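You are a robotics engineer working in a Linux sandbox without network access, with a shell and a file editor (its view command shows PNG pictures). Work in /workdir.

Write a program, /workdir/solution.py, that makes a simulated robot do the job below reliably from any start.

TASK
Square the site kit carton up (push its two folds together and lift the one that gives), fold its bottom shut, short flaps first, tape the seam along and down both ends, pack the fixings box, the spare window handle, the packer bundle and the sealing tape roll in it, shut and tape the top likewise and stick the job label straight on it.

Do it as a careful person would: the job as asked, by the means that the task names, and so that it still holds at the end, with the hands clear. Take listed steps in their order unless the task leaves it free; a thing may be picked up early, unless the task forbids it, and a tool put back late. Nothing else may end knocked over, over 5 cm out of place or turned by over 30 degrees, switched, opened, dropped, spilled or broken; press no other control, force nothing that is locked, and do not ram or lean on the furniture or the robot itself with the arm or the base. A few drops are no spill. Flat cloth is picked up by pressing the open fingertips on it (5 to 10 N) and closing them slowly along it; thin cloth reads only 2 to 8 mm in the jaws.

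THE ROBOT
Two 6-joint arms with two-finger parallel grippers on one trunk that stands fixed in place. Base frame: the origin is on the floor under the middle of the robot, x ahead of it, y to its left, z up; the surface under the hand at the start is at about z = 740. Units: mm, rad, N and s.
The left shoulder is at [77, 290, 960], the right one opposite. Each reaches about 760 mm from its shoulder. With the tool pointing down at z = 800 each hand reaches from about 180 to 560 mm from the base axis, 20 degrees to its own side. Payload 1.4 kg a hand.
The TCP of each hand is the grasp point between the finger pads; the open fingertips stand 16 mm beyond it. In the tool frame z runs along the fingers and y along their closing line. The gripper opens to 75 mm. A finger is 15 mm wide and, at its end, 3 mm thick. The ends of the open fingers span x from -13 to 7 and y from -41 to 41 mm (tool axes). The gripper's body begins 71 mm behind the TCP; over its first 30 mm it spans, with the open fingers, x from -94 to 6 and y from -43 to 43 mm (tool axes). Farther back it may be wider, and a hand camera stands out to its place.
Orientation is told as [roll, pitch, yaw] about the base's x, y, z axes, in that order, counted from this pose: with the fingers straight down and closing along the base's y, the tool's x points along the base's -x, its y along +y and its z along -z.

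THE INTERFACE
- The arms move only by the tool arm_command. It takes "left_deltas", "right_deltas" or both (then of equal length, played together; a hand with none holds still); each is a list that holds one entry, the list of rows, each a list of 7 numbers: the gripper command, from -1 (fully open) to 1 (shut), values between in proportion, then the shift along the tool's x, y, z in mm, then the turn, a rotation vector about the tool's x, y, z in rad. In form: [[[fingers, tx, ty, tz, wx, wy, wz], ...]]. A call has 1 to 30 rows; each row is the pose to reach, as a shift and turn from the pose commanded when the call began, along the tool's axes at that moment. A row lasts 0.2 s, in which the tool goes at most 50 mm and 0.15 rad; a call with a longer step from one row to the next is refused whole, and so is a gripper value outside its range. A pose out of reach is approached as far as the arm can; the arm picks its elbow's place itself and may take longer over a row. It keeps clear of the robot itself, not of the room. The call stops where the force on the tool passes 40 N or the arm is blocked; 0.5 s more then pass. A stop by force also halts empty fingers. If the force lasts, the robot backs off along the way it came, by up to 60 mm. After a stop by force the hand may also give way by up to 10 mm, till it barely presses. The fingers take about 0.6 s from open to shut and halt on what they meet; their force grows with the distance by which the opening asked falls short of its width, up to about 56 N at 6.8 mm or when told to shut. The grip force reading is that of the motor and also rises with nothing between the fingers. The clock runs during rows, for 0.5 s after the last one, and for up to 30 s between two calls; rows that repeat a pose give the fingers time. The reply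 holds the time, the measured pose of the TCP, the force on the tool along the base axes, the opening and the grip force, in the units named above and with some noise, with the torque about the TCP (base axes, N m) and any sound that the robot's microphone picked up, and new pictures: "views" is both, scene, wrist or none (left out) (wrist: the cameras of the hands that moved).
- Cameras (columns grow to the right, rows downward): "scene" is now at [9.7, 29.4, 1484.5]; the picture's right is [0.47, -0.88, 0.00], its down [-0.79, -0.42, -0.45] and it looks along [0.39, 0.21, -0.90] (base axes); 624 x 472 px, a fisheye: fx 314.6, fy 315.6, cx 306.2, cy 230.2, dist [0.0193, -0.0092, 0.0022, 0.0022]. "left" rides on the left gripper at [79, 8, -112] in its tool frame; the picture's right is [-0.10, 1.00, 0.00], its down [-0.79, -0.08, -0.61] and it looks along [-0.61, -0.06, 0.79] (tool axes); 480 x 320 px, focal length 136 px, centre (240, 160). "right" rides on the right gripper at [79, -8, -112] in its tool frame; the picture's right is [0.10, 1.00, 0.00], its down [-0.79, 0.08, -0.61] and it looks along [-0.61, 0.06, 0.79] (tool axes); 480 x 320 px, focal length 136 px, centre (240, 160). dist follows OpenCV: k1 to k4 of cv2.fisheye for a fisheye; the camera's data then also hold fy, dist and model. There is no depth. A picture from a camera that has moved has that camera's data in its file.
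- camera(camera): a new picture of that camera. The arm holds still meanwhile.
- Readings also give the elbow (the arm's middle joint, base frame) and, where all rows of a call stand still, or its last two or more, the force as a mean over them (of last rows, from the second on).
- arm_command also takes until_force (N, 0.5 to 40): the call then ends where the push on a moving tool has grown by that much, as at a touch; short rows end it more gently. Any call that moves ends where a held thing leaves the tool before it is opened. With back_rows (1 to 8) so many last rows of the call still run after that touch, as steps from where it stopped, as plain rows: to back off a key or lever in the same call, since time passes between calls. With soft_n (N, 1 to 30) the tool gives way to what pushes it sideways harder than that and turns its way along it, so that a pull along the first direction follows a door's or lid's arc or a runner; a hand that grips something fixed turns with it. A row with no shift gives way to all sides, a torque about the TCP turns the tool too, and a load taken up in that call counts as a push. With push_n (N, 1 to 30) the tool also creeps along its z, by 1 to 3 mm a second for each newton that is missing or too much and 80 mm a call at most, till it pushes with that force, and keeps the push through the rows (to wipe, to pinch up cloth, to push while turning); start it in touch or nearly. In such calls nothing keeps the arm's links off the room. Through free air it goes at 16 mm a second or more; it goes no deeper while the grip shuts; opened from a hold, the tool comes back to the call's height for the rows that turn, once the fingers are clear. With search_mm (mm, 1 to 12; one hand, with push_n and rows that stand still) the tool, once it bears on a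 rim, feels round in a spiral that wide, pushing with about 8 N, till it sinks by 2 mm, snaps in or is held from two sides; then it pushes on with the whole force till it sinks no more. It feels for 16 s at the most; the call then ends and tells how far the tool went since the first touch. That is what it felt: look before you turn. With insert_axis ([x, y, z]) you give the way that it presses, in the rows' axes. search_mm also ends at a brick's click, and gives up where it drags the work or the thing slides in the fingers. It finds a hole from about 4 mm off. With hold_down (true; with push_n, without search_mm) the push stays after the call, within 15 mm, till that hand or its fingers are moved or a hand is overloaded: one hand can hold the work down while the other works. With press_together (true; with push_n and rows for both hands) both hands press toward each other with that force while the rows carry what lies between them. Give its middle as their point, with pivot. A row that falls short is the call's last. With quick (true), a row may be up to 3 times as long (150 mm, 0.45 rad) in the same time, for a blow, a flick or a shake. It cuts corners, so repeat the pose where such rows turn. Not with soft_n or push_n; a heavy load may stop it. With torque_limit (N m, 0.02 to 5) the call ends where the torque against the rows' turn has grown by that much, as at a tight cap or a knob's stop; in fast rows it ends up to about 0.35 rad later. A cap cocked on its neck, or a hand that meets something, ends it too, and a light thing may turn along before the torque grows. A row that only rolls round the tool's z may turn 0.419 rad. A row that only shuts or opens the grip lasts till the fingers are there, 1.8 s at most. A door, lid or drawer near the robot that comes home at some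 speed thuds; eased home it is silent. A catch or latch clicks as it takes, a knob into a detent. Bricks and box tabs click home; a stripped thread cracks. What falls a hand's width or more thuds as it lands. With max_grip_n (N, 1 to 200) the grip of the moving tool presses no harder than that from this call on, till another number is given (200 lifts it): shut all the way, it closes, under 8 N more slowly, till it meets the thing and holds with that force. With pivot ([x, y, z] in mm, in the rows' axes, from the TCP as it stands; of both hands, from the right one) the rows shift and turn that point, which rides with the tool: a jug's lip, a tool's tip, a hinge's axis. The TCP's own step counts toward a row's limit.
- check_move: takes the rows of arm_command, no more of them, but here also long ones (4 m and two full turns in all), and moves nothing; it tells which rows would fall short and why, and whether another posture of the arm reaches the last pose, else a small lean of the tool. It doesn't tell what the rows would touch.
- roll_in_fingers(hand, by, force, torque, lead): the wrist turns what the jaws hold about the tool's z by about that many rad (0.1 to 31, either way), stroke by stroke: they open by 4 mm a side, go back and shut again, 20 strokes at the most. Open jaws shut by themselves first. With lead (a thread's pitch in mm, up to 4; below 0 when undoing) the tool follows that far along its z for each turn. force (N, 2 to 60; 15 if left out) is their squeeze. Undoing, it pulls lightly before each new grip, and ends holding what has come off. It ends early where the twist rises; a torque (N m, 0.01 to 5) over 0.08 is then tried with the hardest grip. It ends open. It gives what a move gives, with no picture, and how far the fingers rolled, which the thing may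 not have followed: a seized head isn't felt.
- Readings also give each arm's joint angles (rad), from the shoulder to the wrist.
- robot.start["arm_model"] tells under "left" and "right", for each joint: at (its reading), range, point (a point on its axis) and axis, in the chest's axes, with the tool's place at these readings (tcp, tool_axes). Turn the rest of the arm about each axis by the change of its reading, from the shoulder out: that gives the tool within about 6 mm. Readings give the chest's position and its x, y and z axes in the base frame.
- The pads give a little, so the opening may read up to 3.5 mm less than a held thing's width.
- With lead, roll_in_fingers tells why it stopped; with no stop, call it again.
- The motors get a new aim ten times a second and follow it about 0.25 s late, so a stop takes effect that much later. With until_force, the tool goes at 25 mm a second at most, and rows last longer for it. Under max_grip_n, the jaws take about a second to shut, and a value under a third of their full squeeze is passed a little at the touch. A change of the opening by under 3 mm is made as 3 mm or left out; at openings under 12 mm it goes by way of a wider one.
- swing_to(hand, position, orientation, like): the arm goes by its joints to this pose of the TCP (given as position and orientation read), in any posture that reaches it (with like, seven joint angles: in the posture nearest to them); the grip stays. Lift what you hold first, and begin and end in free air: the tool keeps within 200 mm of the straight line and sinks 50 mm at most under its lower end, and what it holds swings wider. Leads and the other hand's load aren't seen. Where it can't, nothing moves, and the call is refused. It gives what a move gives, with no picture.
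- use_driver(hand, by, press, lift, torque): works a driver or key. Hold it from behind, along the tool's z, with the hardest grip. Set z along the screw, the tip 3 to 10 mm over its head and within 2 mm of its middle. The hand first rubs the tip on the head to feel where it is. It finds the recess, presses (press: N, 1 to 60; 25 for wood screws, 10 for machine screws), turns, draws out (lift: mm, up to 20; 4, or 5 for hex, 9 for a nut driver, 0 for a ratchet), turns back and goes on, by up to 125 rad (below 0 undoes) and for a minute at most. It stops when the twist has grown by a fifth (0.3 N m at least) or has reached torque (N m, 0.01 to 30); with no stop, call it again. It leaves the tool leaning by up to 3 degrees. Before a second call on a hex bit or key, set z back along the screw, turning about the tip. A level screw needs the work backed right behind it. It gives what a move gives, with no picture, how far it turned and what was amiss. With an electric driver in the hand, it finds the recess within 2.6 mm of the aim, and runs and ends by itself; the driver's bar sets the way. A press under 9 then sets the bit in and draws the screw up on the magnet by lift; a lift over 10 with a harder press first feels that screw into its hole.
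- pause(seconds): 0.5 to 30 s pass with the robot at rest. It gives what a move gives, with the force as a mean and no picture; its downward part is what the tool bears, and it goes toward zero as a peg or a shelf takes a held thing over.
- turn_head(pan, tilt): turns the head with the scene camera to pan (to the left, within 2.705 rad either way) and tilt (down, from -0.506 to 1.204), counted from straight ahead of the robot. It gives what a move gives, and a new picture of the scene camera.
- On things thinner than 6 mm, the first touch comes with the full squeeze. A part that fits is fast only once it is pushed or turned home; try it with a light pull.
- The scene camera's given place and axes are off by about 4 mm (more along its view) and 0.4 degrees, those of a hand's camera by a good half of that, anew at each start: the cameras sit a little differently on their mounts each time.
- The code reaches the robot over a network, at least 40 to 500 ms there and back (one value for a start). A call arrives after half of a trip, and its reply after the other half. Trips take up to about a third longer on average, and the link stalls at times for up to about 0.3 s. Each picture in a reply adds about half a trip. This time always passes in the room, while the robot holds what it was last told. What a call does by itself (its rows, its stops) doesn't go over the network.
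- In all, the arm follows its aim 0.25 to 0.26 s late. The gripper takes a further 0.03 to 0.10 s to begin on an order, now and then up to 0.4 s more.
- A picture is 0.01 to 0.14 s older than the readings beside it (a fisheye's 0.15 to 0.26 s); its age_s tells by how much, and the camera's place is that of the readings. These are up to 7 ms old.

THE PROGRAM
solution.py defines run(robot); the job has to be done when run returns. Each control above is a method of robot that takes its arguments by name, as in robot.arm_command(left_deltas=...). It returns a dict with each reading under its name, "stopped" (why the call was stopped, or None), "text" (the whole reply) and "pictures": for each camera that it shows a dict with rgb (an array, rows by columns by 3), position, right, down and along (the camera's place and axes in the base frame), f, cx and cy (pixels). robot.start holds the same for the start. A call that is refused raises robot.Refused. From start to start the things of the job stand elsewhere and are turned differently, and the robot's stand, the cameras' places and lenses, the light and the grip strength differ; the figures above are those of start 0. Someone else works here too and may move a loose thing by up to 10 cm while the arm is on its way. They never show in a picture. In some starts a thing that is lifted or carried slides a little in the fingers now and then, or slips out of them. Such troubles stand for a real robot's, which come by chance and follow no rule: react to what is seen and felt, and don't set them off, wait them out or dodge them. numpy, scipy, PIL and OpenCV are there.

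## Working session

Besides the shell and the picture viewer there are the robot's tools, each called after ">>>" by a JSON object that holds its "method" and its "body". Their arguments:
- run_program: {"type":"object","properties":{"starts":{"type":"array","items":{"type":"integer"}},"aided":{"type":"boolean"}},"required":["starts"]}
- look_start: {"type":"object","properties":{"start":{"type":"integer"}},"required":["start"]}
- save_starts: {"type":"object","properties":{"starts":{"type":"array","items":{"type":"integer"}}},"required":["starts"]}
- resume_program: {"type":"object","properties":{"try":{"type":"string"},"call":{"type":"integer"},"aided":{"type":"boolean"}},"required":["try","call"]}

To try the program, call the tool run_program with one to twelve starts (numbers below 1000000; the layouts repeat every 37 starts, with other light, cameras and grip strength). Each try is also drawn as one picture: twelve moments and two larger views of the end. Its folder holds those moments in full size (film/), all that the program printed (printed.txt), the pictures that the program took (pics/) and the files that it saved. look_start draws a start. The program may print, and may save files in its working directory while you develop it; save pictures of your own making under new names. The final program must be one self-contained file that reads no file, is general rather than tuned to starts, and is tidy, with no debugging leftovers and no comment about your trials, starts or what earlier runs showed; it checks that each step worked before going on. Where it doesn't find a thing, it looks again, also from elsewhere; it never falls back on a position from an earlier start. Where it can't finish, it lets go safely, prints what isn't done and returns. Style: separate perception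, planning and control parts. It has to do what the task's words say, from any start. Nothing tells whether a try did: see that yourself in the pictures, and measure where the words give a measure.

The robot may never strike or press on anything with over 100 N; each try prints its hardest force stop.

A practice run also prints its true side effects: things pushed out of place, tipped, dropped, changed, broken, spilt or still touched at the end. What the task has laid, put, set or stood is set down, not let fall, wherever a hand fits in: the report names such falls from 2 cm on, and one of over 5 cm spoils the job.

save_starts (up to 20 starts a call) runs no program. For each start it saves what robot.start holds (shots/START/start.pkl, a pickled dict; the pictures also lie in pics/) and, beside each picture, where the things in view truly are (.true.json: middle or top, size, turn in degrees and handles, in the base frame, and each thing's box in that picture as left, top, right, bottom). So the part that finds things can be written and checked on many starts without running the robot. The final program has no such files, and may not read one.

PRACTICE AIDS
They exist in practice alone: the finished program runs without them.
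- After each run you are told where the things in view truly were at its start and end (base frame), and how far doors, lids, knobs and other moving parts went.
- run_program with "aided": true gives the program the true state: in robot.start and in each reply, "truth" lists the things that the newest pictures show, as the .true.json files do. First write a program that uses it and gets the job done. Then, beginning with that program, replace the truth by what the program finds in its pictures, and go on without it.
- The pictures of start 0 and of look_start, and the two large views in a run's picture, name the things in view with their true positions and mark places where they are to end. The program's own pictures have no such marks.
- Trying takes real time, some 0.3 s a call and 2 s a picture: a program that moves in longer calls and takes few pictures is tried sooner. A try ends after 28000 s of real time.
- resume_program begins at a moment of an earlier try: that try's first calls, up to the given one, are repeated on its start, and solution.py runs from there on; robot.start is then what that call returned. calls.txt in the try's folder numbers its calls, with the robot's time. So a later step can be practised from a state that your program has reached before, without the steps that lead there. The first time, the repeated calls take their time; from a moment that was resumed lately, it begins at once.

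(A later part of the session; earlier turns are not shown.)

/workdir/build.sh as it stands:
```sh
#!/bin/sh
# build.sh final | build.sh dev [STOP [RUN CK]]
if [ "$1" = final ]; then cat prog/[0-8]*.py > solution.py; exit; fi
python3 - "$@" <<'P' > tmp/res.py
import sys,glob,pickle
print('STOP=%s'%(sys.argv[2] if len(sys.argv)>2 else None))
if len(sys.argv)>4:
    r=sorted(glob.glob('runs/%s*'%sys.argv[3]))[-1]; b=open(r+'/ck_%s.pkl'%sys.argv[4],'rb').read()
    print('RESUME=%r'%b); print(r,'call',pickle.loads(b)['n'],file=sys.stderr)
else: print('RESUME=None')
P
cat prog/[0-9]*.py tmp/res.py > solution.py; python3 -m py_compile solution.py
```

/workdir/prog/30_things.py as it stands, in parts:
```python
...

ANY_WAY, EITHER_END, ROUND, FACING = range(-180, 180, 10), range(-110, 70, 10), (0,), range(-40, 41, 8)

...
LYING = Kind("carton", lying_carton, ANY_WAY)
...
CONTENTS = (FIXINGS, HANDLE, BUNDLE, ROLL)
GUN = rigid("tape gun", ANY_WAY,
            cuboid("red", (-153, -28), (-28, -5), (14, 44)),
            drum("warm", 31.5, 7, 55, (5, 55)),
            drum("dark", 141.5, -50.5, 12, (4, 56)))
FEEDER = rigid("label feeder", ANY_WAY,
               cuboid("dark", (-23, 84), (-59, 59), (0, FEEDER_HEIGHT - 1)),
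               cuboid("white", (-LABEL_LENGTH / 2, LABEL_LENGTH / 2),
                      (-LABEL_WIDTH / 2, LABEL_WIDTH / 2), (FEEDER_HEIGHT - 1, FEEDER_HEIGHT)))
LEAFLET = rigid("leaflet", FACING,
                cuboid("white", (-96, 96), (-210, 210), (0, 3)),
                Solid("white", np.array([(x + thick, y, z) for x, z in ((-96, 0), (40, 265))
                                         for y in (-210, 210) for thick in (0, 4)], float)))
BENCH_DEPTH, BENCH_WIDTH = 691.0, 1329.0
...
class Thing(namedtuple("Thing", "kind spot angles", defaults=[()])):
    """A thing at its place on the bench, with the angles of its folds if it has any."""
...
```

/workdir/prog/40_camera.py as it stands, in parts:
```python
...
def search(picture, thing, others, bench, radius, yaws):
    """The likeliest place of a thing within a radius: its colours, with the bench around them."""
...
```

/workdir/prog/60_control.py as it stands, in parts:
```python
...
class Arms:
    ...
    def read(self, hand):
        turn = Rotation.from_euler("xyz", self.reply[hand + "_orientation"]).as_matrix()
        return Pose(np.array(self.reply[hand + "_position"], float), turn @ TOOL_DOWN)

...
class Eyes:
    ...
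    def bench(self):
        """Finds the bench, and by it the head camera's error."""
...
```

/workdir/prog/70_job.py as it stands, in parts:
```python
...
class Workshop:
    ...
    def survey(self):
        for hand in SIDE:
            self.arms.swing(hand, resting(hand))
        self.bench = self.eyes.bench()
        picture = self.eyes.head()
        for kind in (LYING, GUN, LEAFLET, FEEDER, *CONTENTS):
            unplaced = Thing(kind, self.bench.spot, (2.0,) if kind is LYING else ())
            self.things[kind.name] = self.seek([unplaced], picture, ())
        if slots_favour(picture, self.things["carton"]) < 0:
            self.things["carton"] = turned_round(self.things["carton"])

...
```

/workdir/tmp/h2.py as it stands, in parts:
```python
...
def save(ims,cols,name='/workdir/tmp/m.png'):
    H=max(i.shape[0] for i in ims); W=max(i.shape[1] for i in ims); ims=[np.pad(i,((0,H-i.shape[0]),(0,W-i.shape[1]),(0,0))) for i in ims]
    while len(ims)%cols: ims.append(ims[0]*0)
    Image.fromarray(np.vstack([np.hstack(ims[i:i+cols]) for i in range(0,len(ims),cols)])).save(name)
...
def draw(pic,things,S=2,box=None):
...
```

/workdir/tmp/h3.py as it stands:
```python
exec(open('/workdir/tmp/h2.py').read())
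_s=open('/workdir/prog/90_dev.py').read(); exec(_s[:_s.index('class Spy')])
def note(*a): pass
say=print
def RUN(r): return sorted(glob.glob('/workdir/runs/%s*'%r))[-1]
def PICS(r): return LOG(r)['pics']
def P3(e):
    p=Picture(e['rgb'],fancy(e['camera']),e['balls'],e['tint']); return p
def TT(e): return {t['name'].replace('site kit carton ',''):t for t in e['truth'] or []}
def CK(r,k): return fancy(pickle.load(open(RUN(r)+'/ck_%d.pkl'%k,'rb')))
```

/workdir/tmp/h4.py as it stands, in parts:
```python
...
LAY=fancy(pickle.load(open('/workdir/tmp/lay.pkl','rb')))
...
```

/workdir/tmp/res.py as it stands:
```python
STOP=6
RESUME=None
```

```bash
cd /workdir; grep leaflet runs/053*/notes.txt | head -5; cat > tmp/a.py <<'E'
exec(open('/workdir/tmp/h4.py').read())
P=PICS('053'); e=P[1]; p=P3(e); print(np.array(LAY[3]['things']['leaflet'].spot))
save([draw(p,[LAY[3]['things']['leaflet']],1)],1)
E
python3 tmp/a.py
```

```text
#5 find leaflet 660 [ 870.7 -184.4    3.9] [] 0.70140773 0.44 101
#7 find leaflet 660 [ 834.1 -179.6  -25.1] [] 0.7021972 0.15 111
#9 find leaflet 660 [ 833.6 -178.   -22.5] [] 0.70141745 0.18 102
#9 TROUBLE the leaflet is not seen
#15 find leaflet 660 [ 875.7 -185.9    2.5] [] 0.70231056 0.42 100
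[878.6 -84.7   0. ]
```

View /workdir/tmp/m.png

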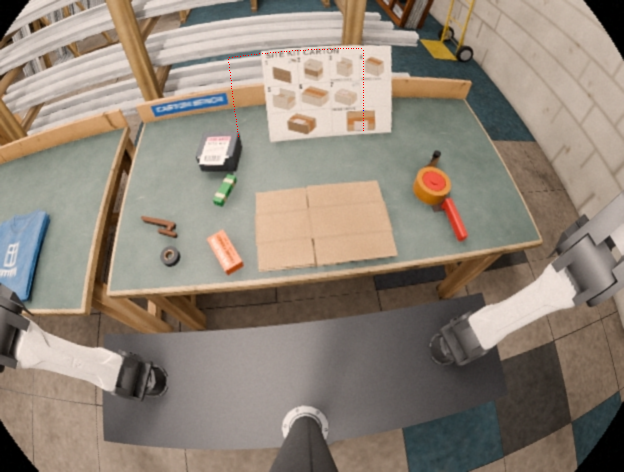

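```bash
cd /workdir; python3 - <<'E'
s=open('prog/70_job.py').read()
s=s.replace('''        for kind in (LYING, GUN, LEAFLET, FEEDER, *CONTENTS):
''','''        back = Thing(LEAFLET, self.bench.spot._replace(x=self.bench.spot.x + BENCH_DEPTH / 3))
        self.things[LEAFLET.name] = search(picture, back, [], self.bench, 250, LEAFLET.yaws)[0]
        for kind in (LYING, GUN, FEEDER, *CONTENTS):
''')
open('prog/70_job.py','w').write(s)
s=open('prog/30_things.py').read()
s=s.replace("range(-40, 41, 8)","(-6, 0, 6)")
open('prog/30_things.py','w').write(s)
E
./build.sh dev 6
```

```text
(no output)
```

>>> {"method": "run_program", "body": {"starts": [3], "aided": true}}

```text
start 3: the program ran to its end; ended at 293 s after 120 calls; force stops 0; side effects: none; picture: runs/054_start3/film.png
truly, at the start (base frame, mm): fixings box middle [391.0, 160.0, 756.0], turned 27.0 degrees; site kit carton inside top [413.0, -34.0, 818.0], turned -91.0 degrees; spare window handle middle [500.0, 365.0, 749.0], turned 68.0 degrees; packer bundle middle [597.0, 163.0, 752.0], turned 154.0 degrees; sealing tape roll middle [398.0, 319.0, 750.0], turned -102.0 degrees; job label middle [707.0, 185.0, 815.0], turned -100.0 degrees; site kit carton front bottom flap middle [369.0, -33.0, 742.0], turned to 0.0 degrees (shut 90.0, open 0.0); site kit carton left bottom flap middle [373.0, 2.0, 748.0], turned to 0.0 degrees (shut 90.0, open 0.0); site kit carton back bottom flap middle [367.0, -183.0, 751.0], turned to 0.0 degrees (shut 90.0, open 0.0); site kit carton left wall middle [456.0, 1.0, 748.0], turned to 2.0 degrees (shut 90.0, open 0.0); site kit carton back wall middle [453.0, -184.0, 751.0], turned to 178.0 degrees (shut 90.0, open 0.0); site kit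 carton front top flap middle [541.0, -35.0, 742.0], turned to 0.0 degrees (shut 90.0, open 0.0); site kit carton left top flap middle [538.0, 0.0, 748.0], turned to 0.0 degrees (shut 90.0, open 0.0); site kit carton back top flap middle [540.0, -185.0, 751.0], turned to 0.0 degrees (shut 90.0, open 0.0)
truly, at the end (base frame, mm): site kit carton middle [377.0, -67.0, 864.0], turned -51.0 degrees; fixings box middle [503.0, 258.0, 756.0], turned 2.0 degrees; site kit carton inside top [437.0, -19.0, 906.0], turned -51.0 degrees; spare window handle middle [500.0, 365.0, 749.0], turned 68.0 degrees; packer bundle middle [372.0, 398.0, 752.0], turned -171.0 degrees; sealing tape roll middle [398.0, 319.0, 750.0], turned -102.0 degrees; job label middle [707.0, 185.0, 815.0], turned -100.0 degrees
truly, parts that move: site kit carton front bottom flap turns from 90 (shut) to 0 (open) degrees: 0 at the start, 0 to 1 on the way, 1 at the end; site kit carton left bottom flap turns from 90 (shut) to 0 (open) degrees: 0 at the start, 0 to 1.6 on the way, 1.5 at the end; site kit carton back bottom flap turns from 90 (shut) to 0 (open) degrees: 0 at the start, 0 to 0 on the way, 0 at the end; site kit carton left wall turns from 90 (shut) to 0 (open) degrees: 2 at the start, 2 to 135 on the way, 64.2 at the end; site kit carton back wall turns from 90 (shut) to 0 (open) degrees: 178 at the start, 45 to 178 on the way, 115.8 at the end; site kit carton front top flap turns from 90 (shut) to 0 (open) degrees: 0 at the start, 0 to 0.2 on the way, 0.1 at the end; site kit carton left top flap turns from 90 (shut) to 0 (open) degrees: 0 at the start, 0 to 0.4 on the way, 0.4 at the end; site kit carton back top flap turns from 90 (shut) to 0 (open) degrees: 0 at the start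, 0 to 0.6 on the way, 0.6 at the end
#57 TROUBLE the packer bundle is not in the jaws
#113 TROUBLE the carton is not seen
#120 TROUBLE the carton is not seen
#120 FAILED in 3 turn its bottom up Trouble('the carton is not seen')
  File "solution.py", line 2043, in seek
```

```bash
cd /workdir && ls && wc -l prog/* && cat runs/054_start3/notes.txt | tail -60
```

```text
__pycache__
build.sh
dry.py
exp.py
exp_gunpick.py
exp_sq.py
exp_tape1.py
exp_tape2.py
exp_tape3.py
exp_turn.py
mk.sh
mont.py
pics
prog
runs
sheet.py
shots
solution.py
src
start0
tmp
tools_mont.py
tools_tab.py
    25 prog/00_head.py
   154 prog/10_geometry.py
   149 prog/20_arm.py
   138 prog/30_things.py
   355 prog/40_camera.py
   263 prog/45_moves.py
   481 prog/50_plan.py
   215 prog/60_control.py
   218 prog/65_skills.py
   360 prog/70_job.py
    59 prog/90_dev.py
     2 prog/95_exp.py
  2419 total
#97 find carton 0 [455.2  -4.7 -92.5] [92.1] 1.00 0.90 163
#97 find carton 0 [453.1 -29.7 -92.4] [2.] 1.00 0.17 167
#97 find carton 0 [453.2 -29.7 -92.3] [32.1] 1.00 0.17 170
#97 find carton 0 [453.7 -29.7 -92. ] [65.7] 1.00 0.18 164
#97 look [('leaf', [890.0, -185.0, 0.0]), ('cart', [455.0, -5.0, -92.0]), ('tape', [501.0, -460.0, 4.0]), ('labe', [709.0, 190.0, -10.0]), ('wind', [506.0, 370.0, 67.0]), ('seal', [399.0, 322.0, 0.0]), ('fixi', [506.0, 264.0, 2.0]), ('pack', [373.0, 402.0, 10.0])]
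#97 == 2 square the carton up cpu 0.71 clock 235.70
#98 find carton 0 [455.9   4.  -92.3] [88.7] 1.00 0.98 162
#98 look [('leaf', [890.0, -185.0, 0.0]), ('cart', [456.0, 4.0, -92.0]), ('tape', [501.0, -460.0, 3.0]), ('labe', [709.0, 190.0, -10.0]), ('wind', [505.0, 370.0, 67.0]), ('seal', [399.0, 322.0, 0.0]), ('fixi', [506.0, 264.0, 2.0]), ('pack', [373.0, 402.0, 10.0])]
#98 shift 1.20 [420 -40 -88] {'left': 45, 'right': 30}
#101 confirm carton None [ 0.2  1.1 -0. ] [88.4] 0.97 162
#102 follow {'left': [-2.0, -3.0, 4.0], 'right': [-3.0, 2.0, 1.0]}
#102 spread -5.58
#103 follow {'left': [-3.0, -3.0, 2.0], 'right': [3.0, 5.0, 2.0]}
#103 spread -7.76
#104 follow {'left': [-1.0, -24.0, 19.0], 'right': [-7.0, 30.0, 20.0]}
#104 spread -54.82
#105 follow {'left': [-1.0, -25.0, 19.0], 'right': [-7.0, 29.0, 20.0]}
#105 spread -54.50
#106 follow {'left': [2.0, -3.0, 1.0], 'right': [-1.0, 1.0, 1.0]}
#109 find carton 0 [418.7 -37.5 -81.8] [-0.3  0.   0.1  0. ] 1.00 0.13 129
#109 find carton 0 [456.9   1.7 -90.7] [86.1] 1.00 0.04 163
#109 find carton 130 [454.4 -34.6 -51.1] [ 0.7  0.  12.   0. ] 0.80327606 0.38 149
#109 find carton 130 [505.  -59.  -83.3] [92.7] 0.80997884 0.32 156
#109 find carton 660 [451.9 -31.3 -50.9] [ 2.   0.  12.1  0. ] 0.7984365 0.36 151
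#109 find carton 660 [503.1 -58.3  10. ] [92.5] 0.814345 0.26 156
#111 find carton 660 [450.1 -30.2 -50.8] [ 0.9  0.  12.1  0.1] 0.77873564 0.36 149
#111 find carton 660 [497.6 -60.8   5.8] [92.2] 0.789231 0.24 156
#113 find carton 660 [450.  -28.2 -50.8] [ 1.   0.  12.2  0. ] 0.8009678 0.38 146
#113 find carton 660 [499.7 -54.9 -80. ] [91.4] 0.82059556 0.33 156
#113 TROUBLE the carton is not seen
#116 find carton 0 [418.5 -36.3 -87.1] [1.5 0.  2.  0. ] 1.00 0.10 143
#116 find carton 0 [455.9   1.7 -90.7] [86.] 1.00 0.04 163
#116 find carton 130 [454.7 -35.  -51.3] [ 0.9  0.  11.9  0. ] 0.8071674 0.37 150
#116 find carton 130 [503.3 -59.8 -83.5] [92.9] 0.81073475 0.31 156
#116 find carton 660 [454.7 -34.9 -51.2] [ 1.2  0.  11.9  0. ] 0.79951245 0.37 150
#116 find carton 660 [494.2 -51.4 -79.5] [85.6] 0.81434286 0.38 159
#118 find carton 660 [446.5 -25.4 -50.5] [-0.1  0.  12.3  0. ] 0.78070337 0.39 147
#118 find carton 660 [ 507.7  -59.9 -174.3] [86.1] 0.79091966 0.24 155
#120 find carton 660 [443.4 -19.3 -50.3] [-0.6  0.  12.6  0. ] 0.79717195 0.39 147
#120 find carton 660 [495.8 -55.5 -79.8] [91.4] 0.8198778 0.32 156
#120 TROUBLE the carton is not seen
#120 FAILED in 3 turn its bottom up Trouble('the carton is not seen')
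#120 Traceback (most recent call last):
  File "solution.py", line 2411, in run
    SPY.step=name; t0=time.process_time(); job.attempt(step,TRIES); note('== %d %s'%(k,name),'cpu',time.process_time()-t0,'clock',job.arms.reply['clock'])
                                           ~~~~~~~~~~~^^^^^^^^^^^^
  File "solution.py", line 2353, in attempt
    return step()
  File "solution.py", line 2225, in turn_bottom_up
    self.turn(UPSIDE_DOWN, {LYING: Planner.stand_up})
    ~~~~~~~~~^^^^^^^^^^^^^^^^^^^^^^^^^^^^^^^^^^^^^^^^
  File "solution.py", line 2218, in turn
    carton = self.look()
  File "solution.py", line 2074, in look
    self.things["carton"] = self.seek([self.things["carton"], *self.maybe], picture)
                            ~~~~~~~~~^^^^^^^^^^^^^^^^^^^^^^^^^^^^^^^^^^^^^^^^^^^^^^^
  File "solution.py", line 2043, in seek
    raise Trouble(f"the {kind.name} is not seen")
<run_path>.Trouble: the carton is not seen
```

```bash
cd /workdir && cat prog/00_head.py prog/10_geometry.py prog/20_arm.py prog/30_things.py
```

```text
"""Erects, packs, tapes and labels the site kit carton.

The file has these parts: geometry; models of the robot and of the things; perception;
planning; control; and the job, which ties them together. Lengths are in mm, forces in N,
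joint angles in rad and all other angles in degrees.
"""

import functools
import itertools
import math
from collections import namedtuple

import cv2
import numpy as np
from scipy.optimize import minimize
from scipy.spatial.distance import cdist
from scipy.spatial.transform import Rotation

TABLE = 740.0


class Trouble(Exception):
    """A step did not go as it should."""


# --------------------------------------------------------------------------------------
# Geometry
# --------------------------------------------------------------------------------------

X, Y, UP = np.eye(3)
TOOL_DOWN = np.diag([-1.0, 1.0, -1.0])
CORNERS = np.array(list(itertools.product((-1.0, 1.0), repeat=3)))

Pose = namedtuple("Pose", "p R")
Box = namedtuple("Box", "centre axes half")
Spot = namedtuple("Spot", "x y yaw")  # a place on the bench, yaw in degrees


def sin(degrees):
    return math.sin(math.radians(degrees))


def cos(degrees):
    return math.cos(math.radians(degrees))


def wrap(degrees, period=360.0):
    return (degrees + period / 2) % period - period / 2


def cross(a, b):
    return np.array([a[1] * b[2] - a[2] * b[1], a[2] * b[0] - a[0] * b[2],
                     a[0] * b[1] - a[1] * b[0]])


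def unit(v):
    return np.asarray(v, float) / np.linalg.norm(v)


def heading(degrees):
    return np.array([cos(degrees), sin(degrees), 0.0])


def bearing(v):
    return math.degrees(math.atan2(v[1], v[0]))


def about_z(degrees):
    return np.array([heading(degrees), heading(degrees + 90), UP]).T


def about_x(degrees):
    c, s = cos(degrees), sin(degrees)
    return np.array([[1, 0, 0], [0, c, -s], [0, s, c]])


def about_y(degrees):
    c, s = cos(degrees), sin(degrees)
    return np.array([[c, 0, s], [0, 1, 0], [-s, 0, c]])


def rotation(vector):
    return cv2.Rodrigues(np.asarray(vector, float))[0]


def turn_between(a, b):
    """The rotation vector, in the axes a, that leads to the axes b."""
    return Rotation.from_matrix(a.T @ b).as_rotvec()


def tool_axes(along, closing):
    """Tool axes with the fingers along one vector, closing as near as can be along another."""
    z = unit(along)
    y = unit(closing - np.dot(closing, z) * z)
    return np.array([cross(y, z), y, z]).T


def leaning(x, y):
    """Downwards, tilted by so many degrees towards x and towards y."""
    return unit([sin(x) / cos(x), sin(y) / cos(y), -1.0])


def pose_of(spot, z=TABLE):
    return Pose(np.array([spot.x, spot.y, z]), about_z(spot.yaw))


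def spot_of(frame):
    return Spot(frame.p[0], frame.p[1], bearing(frame.R[:, 0]))


def point(frame, *local):
    return frame.p + frame.R @ np.array(local, float)


def compose(frame, local):
    return Pose(point(frame, *local.p), frame.R @ local.R)


def seen_from(frame, pose):
    return Pose(frame.R.T @ (pose.p - frame.p), frame.R.T @ pose.R)


def raised(pose, height):
    return Pose(pose.p + height * UP, pose.R)


def blend(a, b, t):
    return Pose(a.p + (b.p - a.p) * t, a.R @ rotation(turn_between(a.R, b.R) * t))


def between(a, b, t):
    return Spot(*(np.array(a) + (np.array(b) - np.array(a)) * t))


def apart(a, b):
    return math.hypot(a[0] - b[0], a[1] - b[1])


def block(frame, low, high):
    """The box between two corners that are given in a frame."""
    low, high = np.array(low, float), np.array(high, float)
    return Box(point(frame, *(low + high) / 2), frame.R, np.abs(high - low) / 2)


def corners(box):
    return box.centre + (CORNERS * box.half) @ box.axes.T


def fill(box, radius):
    """Balls (rows of x, y, z, radius) that fill a box."""
    radius = min(radius, max(box.half.min(), 8.0))
    ways = [np.linspace(-half, half, math.ceil(half / radius) + 1)
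            for half in np.maximum(box.half - radius, 0)]
    centres = box.centre + np.array(list(itertools.product(*ways))) @ box.axes.T
    return np.hstack([centres, np.full((len(centres), 1), radius)])


def gap_to_boxes(balls, boxes):
    """The least distance of balls from boxes; below 0 if they overlap."""
    if not len(boxes) or not len(balls):
        return math.inf
    centres, axes, halves = (np.array(part) for part in zip(*boxes))
    out = np.abs((balls[None, :, :3] - centres[:, None]) @ axes) - halves[:, None]
    distance = np.linalg.norm(np.maximum(out, 0), axis=2) + np.minimum(out.max(axis=2), 0)
    return float((distance - balls[:, 3]).min())


def gap_between_balls(a, b):
    return float((cdist(a[:, :3], b[:, :3]) - a[:, 3:] - b[:, 3]).min())


def gap_on_bench(a, b):
    """How far two boxes are apart seen from above, along the edge that parts them best."""
    ways = np.hstack([a.axes, b.axes])[:2].T
    ways = np.array([unit(way) for way in ways if np.linalg.norm(way) > 0.5])
    sa, sb = corners(a)[:, :2] @ ways.T, corners(b)[:, :2] @ ways.T
    return float(np.maximum(sa.min(0) - sb.max(0), sb.min(0) - sa.max(0)).max())


# --------------------------------------------------------------------------------------
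# Model of the robot
# --------------------------------------------------------------------------------------

SIDE = {"left": 1.0, "right": -1.0}
OTHER = {"left": "right", "right": "left"}
LIMITS = np.array([[-2.583, 3.019], [-1.536, 2.059], [0.45, 3.054],
                   [-1.536, 1.536], [0.035, 3.107], [-2.059, 2.059]])
STIFFNESS = np.array([80.0, 80.0, 80.0, 10.0, 10.0, 10.0])  # N m per rad
UPPER_ARM, FOREARM, ELBOW_OFFSET, WRIST_LINK = 264.0, 245.0, 60.0, 74.0
WRIST_TO_TCP = np.array([44.0, 0.0, 166.3])
FINGERTIP = np.array([-3.0, 0.0, 16.0])
WIDE_OPEN = 75.0
FRICTION = np.array([10.0, 22.0, 20.0, 18.0, 14.0, 10.0])  # the joints' dead bands, in mrad


def shoulder(hand):
    return np.array([60.0, 300.0 * SIDE[hand], 960.0])


def inverse(hand, pose):
    """Joint angles for a pose; the elbow's angle passes its limit if the pose is too far off."""
    x, z = pose.R[:, 0], pose.R[:, 2]
    wrist = pose.p - pose.R @ WRIST_TO_TCP - shoulder(hand)
    swing = math.atan2(wrist[1], wrist[0])
    out = np.array([math.cos(swing), math.sin(swing), 0.0])
    aside = math.asin(max(-1.0, min(1.0, z[1] * out[0] - z[0] * out[1])))
    pitch = math.atan2(-z[2], z @ out)
    if pitch < -2:
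        pitch += 2 * math.pi
    r = math.hypot(wrist[0], wrist[1]) - 20.0 - WRIST_LINK * math.cos(pitch)
    h = wrist[2] + WRIST_LINK * math.sin(pitch)
    a, b = UPPER_ARM, math.hypot(FOREARM, ELBOW_OFFSET)
    d = min(max(math.hypot(r, h), 20.0), a + b - 0.01)
    lift = math.atan2(r, h) - math.acos((a * a + d * d - b * b) / (2 * a * d))
    elbow = (math.pi - math.acos((a * a + b * b - d * d) / (2 * a * b))
             + math.atan2(ELBOW_OFFSET, FOREARM))
    flex = pitch - (lift + elbow - math.pi / 2)
    elbow -= max(0.0, math.hypot(r, h) - d) / 200
    unrolled = -math.sin(pitch) * out - math.cos(pitch) * UP
    roll = math.atan2(cross(unrolled, x) @ z, unrolled @ x)
    s = SIDE[hand]
    return np.array([-s * swing, lift, elbow, flex, math.pi / 2 + s * aside, -s * roll])


def chain(hand, q):
    """The tool's pose, and a point on and the direction of each joint's axis."""
    s = SIDE[hand]
    out = np.array([math.cos(q[0]), -s * math.sin(q[0]), 0.0])
    across = np.array([-out[1], out[0], 0.0])

    def way(pitch):
        return math.cos(pitch) * out - math.sin(pitch) * UP

    fore = q[1] + q[2] - math.pi / 2
    pitch, aside, roll = fore + q[3], s * (q[4] - math.pi / 2), -s * q[5]
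    root = shoulder(hand) + 20.0 * out
    elbow = root + UPPER_ARM * way(q[1] - math.pi / 2)
    flexor = elbow + FOREARM * way(fore) + ELBOW_OFFSET * way(fore - math.pi / 2)
    wrist = flexor + WRIST_LINK * way(pitch)
    z = math.cos(aside) * way(pitch) + math.sin(aside) * across
    unrolled = way(pitch + math.pi / 2)
    x = math.cos(roll) * unrolled + math.sin(roll) * cross(z, unrolled)
    R = np.array([x, cross(z, x), z]).T
    points = np.array([shoulder(hand), root, elbow, flexor, wrist, wrist])
    axes = np.array([-s * UP, across, across, across, -s * unrolled, -s * z])
    return Pose(wrist + R @ WRIST_TO_TCP, R), points, axes


def resting(hand):
    return Pose(np.array([130.0, 570.0 * SIDE[hand], 1010.0]), about_z(75 * SIDE[hand]) @ TOOL_DOWN)


def forward(hand, q):
    return chain(hand, q)[0]


def joint_margin(q):
    return float(np.minimum(q - LIMITS[:, 0], LIMITS[:, 1] - q).min())


def within_limits(q):
    return np.clip(q, LIMITS[:, 0] + 0.015, LIMITS[:, 1] - 0.015)


def reachable(hand, pose):
    """The pose itself, or a near one that keeps inside the joints' limits."""
    q = inverse(hand, pose)
    return pose if joint_margin(q) > 0.01 else forward(hand, within_limits(q))


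def give(hand, q, at):
    """How far each joint gives way, per newton along each axis, when the tool pushes at a point."""
    _, points, axes = chain(hand, q)
    return np.cross(axes, at - points) / 1000 / STIFFNESS[:, None]


class Calibration(namedtuple("Calibration", "joints shift mount")):
    """What has to be added to an arm's joint readings, to its place and to its camera's pose."""

    SPREAD = np.array([0.03] * 6 + [6.0, 5.0, 3.0] + [2.0] * 3 + [0.004] * 3)

    @classmethod
    def of(cls, values):
        return cls(values[:6], values[6:9], Pose(values[9:12], rotation(values[12:])))

    def tool(self, hand, q):
        p, R = forward(hand, q + self.joints)
        return Pose(p + self.shift, R)

    def readings(self, hand, pose):
        return inverse(hand, Pose(pose.p - self.shift, pose.R)) - self.joints


FINGER_BALLS = np.array([(-3, 1, 11, 5), (-8, 2, 4, 6), (1, 2, 2, 5), (-13, 3, -8, 9), (-2, 3, -9, 8),
                         (-22, 5, -22, 12), (-6, 5, -23, 11), (-42, 8, -38, 15), (-10, 8, -42, 15),
                         (-70, 8, -56, 14)], float)
PALM_BALLS = np.array([(x, y, -80, 22) for x in (-16, -44, -72) for y in (-21, 21)]
                      + [(-44, 0, z, 31) for z in (-115, -140, -165)]
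                      + [(90, 0, -120, 16), (62, 0, -118, 7), (38, 0, -116, 7), (14, 0, -114, 9)],
                      float)


def hand_balls(opening):
    finger = FINGER_BALLS + [0, opening / 2, 0, 0]
    return np.vstack([finger, finger * [1, -1, 1, 1], PALM_BALLS])


def carried_by(pose, balls):
    return np.hstack([pose.p + balls[:, :3] @ pose.R.T, balls[:, 3:]])


def arm_balls(hand, q, on_tool):
    """Balls that fill the arm, after those that ride on its tool."""
    pose, (_, root, elbow, flexor, wrist, _), axes = chain(hand, q)
    back, link = SIDE[hand] * axes[4], unit(wrist - flexor)
    offset = cross(unit(flexor - elbow), axes[1])
    balls = [(*wrist + back * d - link * e, r)
             for d, e, r in ((35, 0, 32), (60, 0, 31), (60, 35, 28), (35, 60, 30), (0, 74, 40))]
    balls += [(*elbow + (flexor - elbow) * t + offset * 30 * (1 - t), r)
              for t, r in zip(np.linspace(0, 0.85, 7), (58, 52, 42, 36, 34, 34, 34))]
    balls += [(*root + (elbow - root) * t, r)
              for t, r in zip(np.linspace(0.2, 0.85, 5), (45, 42, 42, 45, 52))]
    return np.vstack([carried_by(pose, on_tool), balls])


BASE = Pose(np.zeros(3), np.eye(3))
TRUNK = [block(BASE, (-80, -420, 860), (160, 420, 895)),
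         block(BASE, (-80, -38, 890), (-4, 38, 1550))]
# --------------------------------------------------------------------------------------
# Models of the things
# --------------------------------------------------------------------------------------

Solid = namedtuple("Solid", "colour points")  # convex
Kind = namedtuple("Kind", "name build yaws")  # build(*angles) gives its solids

ANY_WAY, EITHER_END, ROUND, FACING = range(-180, 180, 10), range(-110, 70, 10), (0,), (-6, 0, 6)

LENGTH, WIDTH, HEIGHT, FLAP, CARD = 220.0, 150.0, 96.0, 74.5, 3.5
SHORT_HINGE = 44.0  # above the middle of the walls
FEEDER_HEIGHT = 75.0
LABEL_LENGTH, LABEL_WIDTH = 114.0, 76.0


def prism(colour, outline, low, high):
    return Solid(colour, np.array([(x, y, z) for x, y in outline for z in (low, high)], float))


def cuboid(colour, xs, ys, zs):
    return prism(colour, list(itertools.product(xs, ys)), *zs)


def drum(colour, x, y, radius, zs):
    outline = [(x + radius * cos(a), y + radius * sin(a)) for a in range(0, 360, 20)]
    return prism(colour, outline, *zs)


def rigid(name, yaws, *solids):
    return Kind(name, lambda: solids, yaws)


def folds(angle):
    """The four folds of the lying carton, from the one that stays to the one that gives."""
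    rise = WIDTH * np.array([cos(angle), 0.0, sin(angle)])
    stays, below = np.array([-LENGTH / 2, 0, CARD]), np.array([LENGTH / 2, 0, CARD])
    return stays, stays + rise, below, below + rise


def lying_carton(angle):
    outward = np.array([(-1, 0, -1), (-1, 0, 1), (1, 0, -1), (1, 0, 1)]) * [sin(angle), 0, 1] * CARD
    return [Solid("warm", np.array([fold + (0, end * (HEIGHT / 2 + FLAP), 0)
                                    for fold in folds(angle) + outward for end in (-1, 1)]))]


def flap_axes(end, angle):
    """Along a flap and out of its outer face; the flap stands on the wall that faces `end`."""
    return cos(angle) * UP - sin(angle) * end, cos(angle) * end + sin(angle) * UP


def standing_carton(middle, *angles):
    """Walls with their middle at that height; flaps on the +x, -x, +y and -y wall."""
    solids = [cuboid("warm", (-TO_END, TO_END), (-TO_SIDE, TO_SIDE), (0, middle + HEIGHT / 2))]
    for facing, angle in zip((0, 180, 90, 270), angles):
        end, across = heading(facing), heading(facing + 90)
        out, up, wide = ((LENGTH / 2, SHORT_HINGE, WIDTH / 2 - 2) if facing % 180 == 0
                         else (WIDTH / 2, HEIGHT / 2, LENGTH / 2))
        along, face = flap_axes(end, angle)
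        hinge = out * end + (middle + up) * UP
        solids.append(Solid("warm", hinge + (CORNERS + (1, 0, 1))
                            @ np.array([FLAP / 2 * along, wide * across, CARD / 2 * face])))
    return solids


TO_FLAP_EDGES, TO_SHUT_FACE = HEIGHT / 2 + FLAP + 1.5, HEIGHT / 2 + CARD  # from the walls' middle
TO_END, TO_SIDE = LENGTH / 2 + CARD, WIDTH / 2 + CARD
LYING = Kind("carton", lying_carton, ANY_WAY)
UPSIDE_DOWN = Kind("carton", functools.partial(standing_carton, TO_FLAP_EDGES), EITHER_END)
ON_END = rigid("carton", range(-90, 90, 10),
               cuboid("warm", (-TO_FLAP_EDGES, TO_SHUT_FACE), (-TO_SIDE, TO_SIDE), (0, 2 * TO_END)))
UPRIGHT = Kind("carton", functools.partial(standing_carton, TO_SHUT_FACE), EITHER_END)
WALL_MIDDLE = {UPSIDE_DOWN: TO_FLAP_EDGES, UPRIGHT: TO_SHUT_FACE}
OPEN, SHUT = (0.0,) * 4, (90.0,) * 4

FIXINGS = rigid("fixings box", EITHER_END, cuboid("warm", (-55, 55), (-25, 25), (0, 32)))
HANDLE = rigid("window handle", ANY_WAY,
               cuboid("warm", (-71, -7), (10, 20), (0, 18)),
               cuboid("warm", (-46, -31), (-6, 10), (2, 16)),
               prism("warm", [(-48, -5), (-47, -19), (60, -11), (71, -5), (58, 1)], 0, 18))
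BUNDLE = rigid("packer bundle", EITHER_END, cuboid("green", (-50, 50), (-14.5, 14.5), (0, 24)))
ROLL = rigid("sealing tape roll", ROUND, drum("dark", 0, 0, 27, (0, 20)))
CONTENTS = (FIXINGS, HANDLE, BUNDLE, ROLL)
GUN = rigid("tape gun", ANY_WAY,
            cuboid("red", (-153, -28), (-28, -5), (14, 44)),
            drum("warm", 31.5, 7, 55, (5, 55)),
            drum("dark", 141.5, -50.5, 12, (4, 56)))
FEEDER = rigid("label feeder", ANY_WAY,
               cuboid("dark", (-23, 84), (-59, 59), (0, FEEDER_HEIGHT - 1)),
               cuboid("white", (-LABEL_LENGTH / 2, LABEL_LENGTH / 2),
                      (-LABEL_WIDTH / 2, LABEL_WIDTH / 2), (FEEDER_HEIGHT - 1, FEEDER_HEIGHT)))
LEAFLET = rigid("leaflet", FACING,
                cuboid("white", (-96, 96), (-210, 210), (0, 3)),
                Solid("white", np.array([(x + thick, y, z) for x, z in ((-96, 0), (40, 265))
                                         for y in (-210, 210) for thick in (0, 4)], float)))
BENCH_DEPTH, BENCH_WIDTH = 691.0, 1329.0
BENCH = rigid("bench", FACING, cuboid("bench", (-BENCH_DEPTH / 2, BENCH_DEPTH / 2),
                                   (-BENCH_WIDTH / 2, BENCH_WIDTH / 2), (-0.1, 0)))


class Thing(namedtuple("Thing", "kind spot angles", defaults=[()])):
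    """A thing at its place on the bench, with the angles of its folds if it has any."""

    @property
    def frame(self):
        return pose_of(self.spot)

    def solids(self):
        p, R = self.frame
        return [Solid(colour, p + points @ R.T) for colour, points in self.kind.build(*self.angles)]

    def boxes(self):
        return [block(self.frame, points.min(0), points.max(0))
                for _, points in self.kind.build(*self.angles)]

    def balls(self):
        return np.vstack([fill(box, 25.0) for box in self.boxes()])

    def moved(self, spot):
        return self._replace(spot=spot)


def rim(carton):
    """The frame in the middle of a standing carton, at the height of its long flaps' hinges."""
    return pose_of(carton.spot, TABLE + WALL_MIDDLE[carton.kind] + HEIGHT / 2)


def open_walls(carton):
    """The walls of the upright carton with their open flaps, as boxes."""
    top = TO_SHUT_FACE + TO_FLAP_EDGES
    return [block(carton.frame, s * np.array(low), s * np.array(high) + top * UP) for s in (-1, 1)
            for low, high in (((LENGTH / 2, -TO_SIDE, 0), (TO_END, TO_SIDE, 0)),
                              ((-TO_END, WIDTH / 2, 0), (TO_END, TO_SIDE, 0)))]


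def overhang(bench, points):
    """How far points lie beyond the bench's green top; below 0 inside it."""
    local = np.abs((points - bench.frame.p) @ bench.frame.R)
    return np.maximum(local[..., 0] - BENCH_DEPTH / 2, local[..., 1] - BENCH_WIDTH / 2)
```

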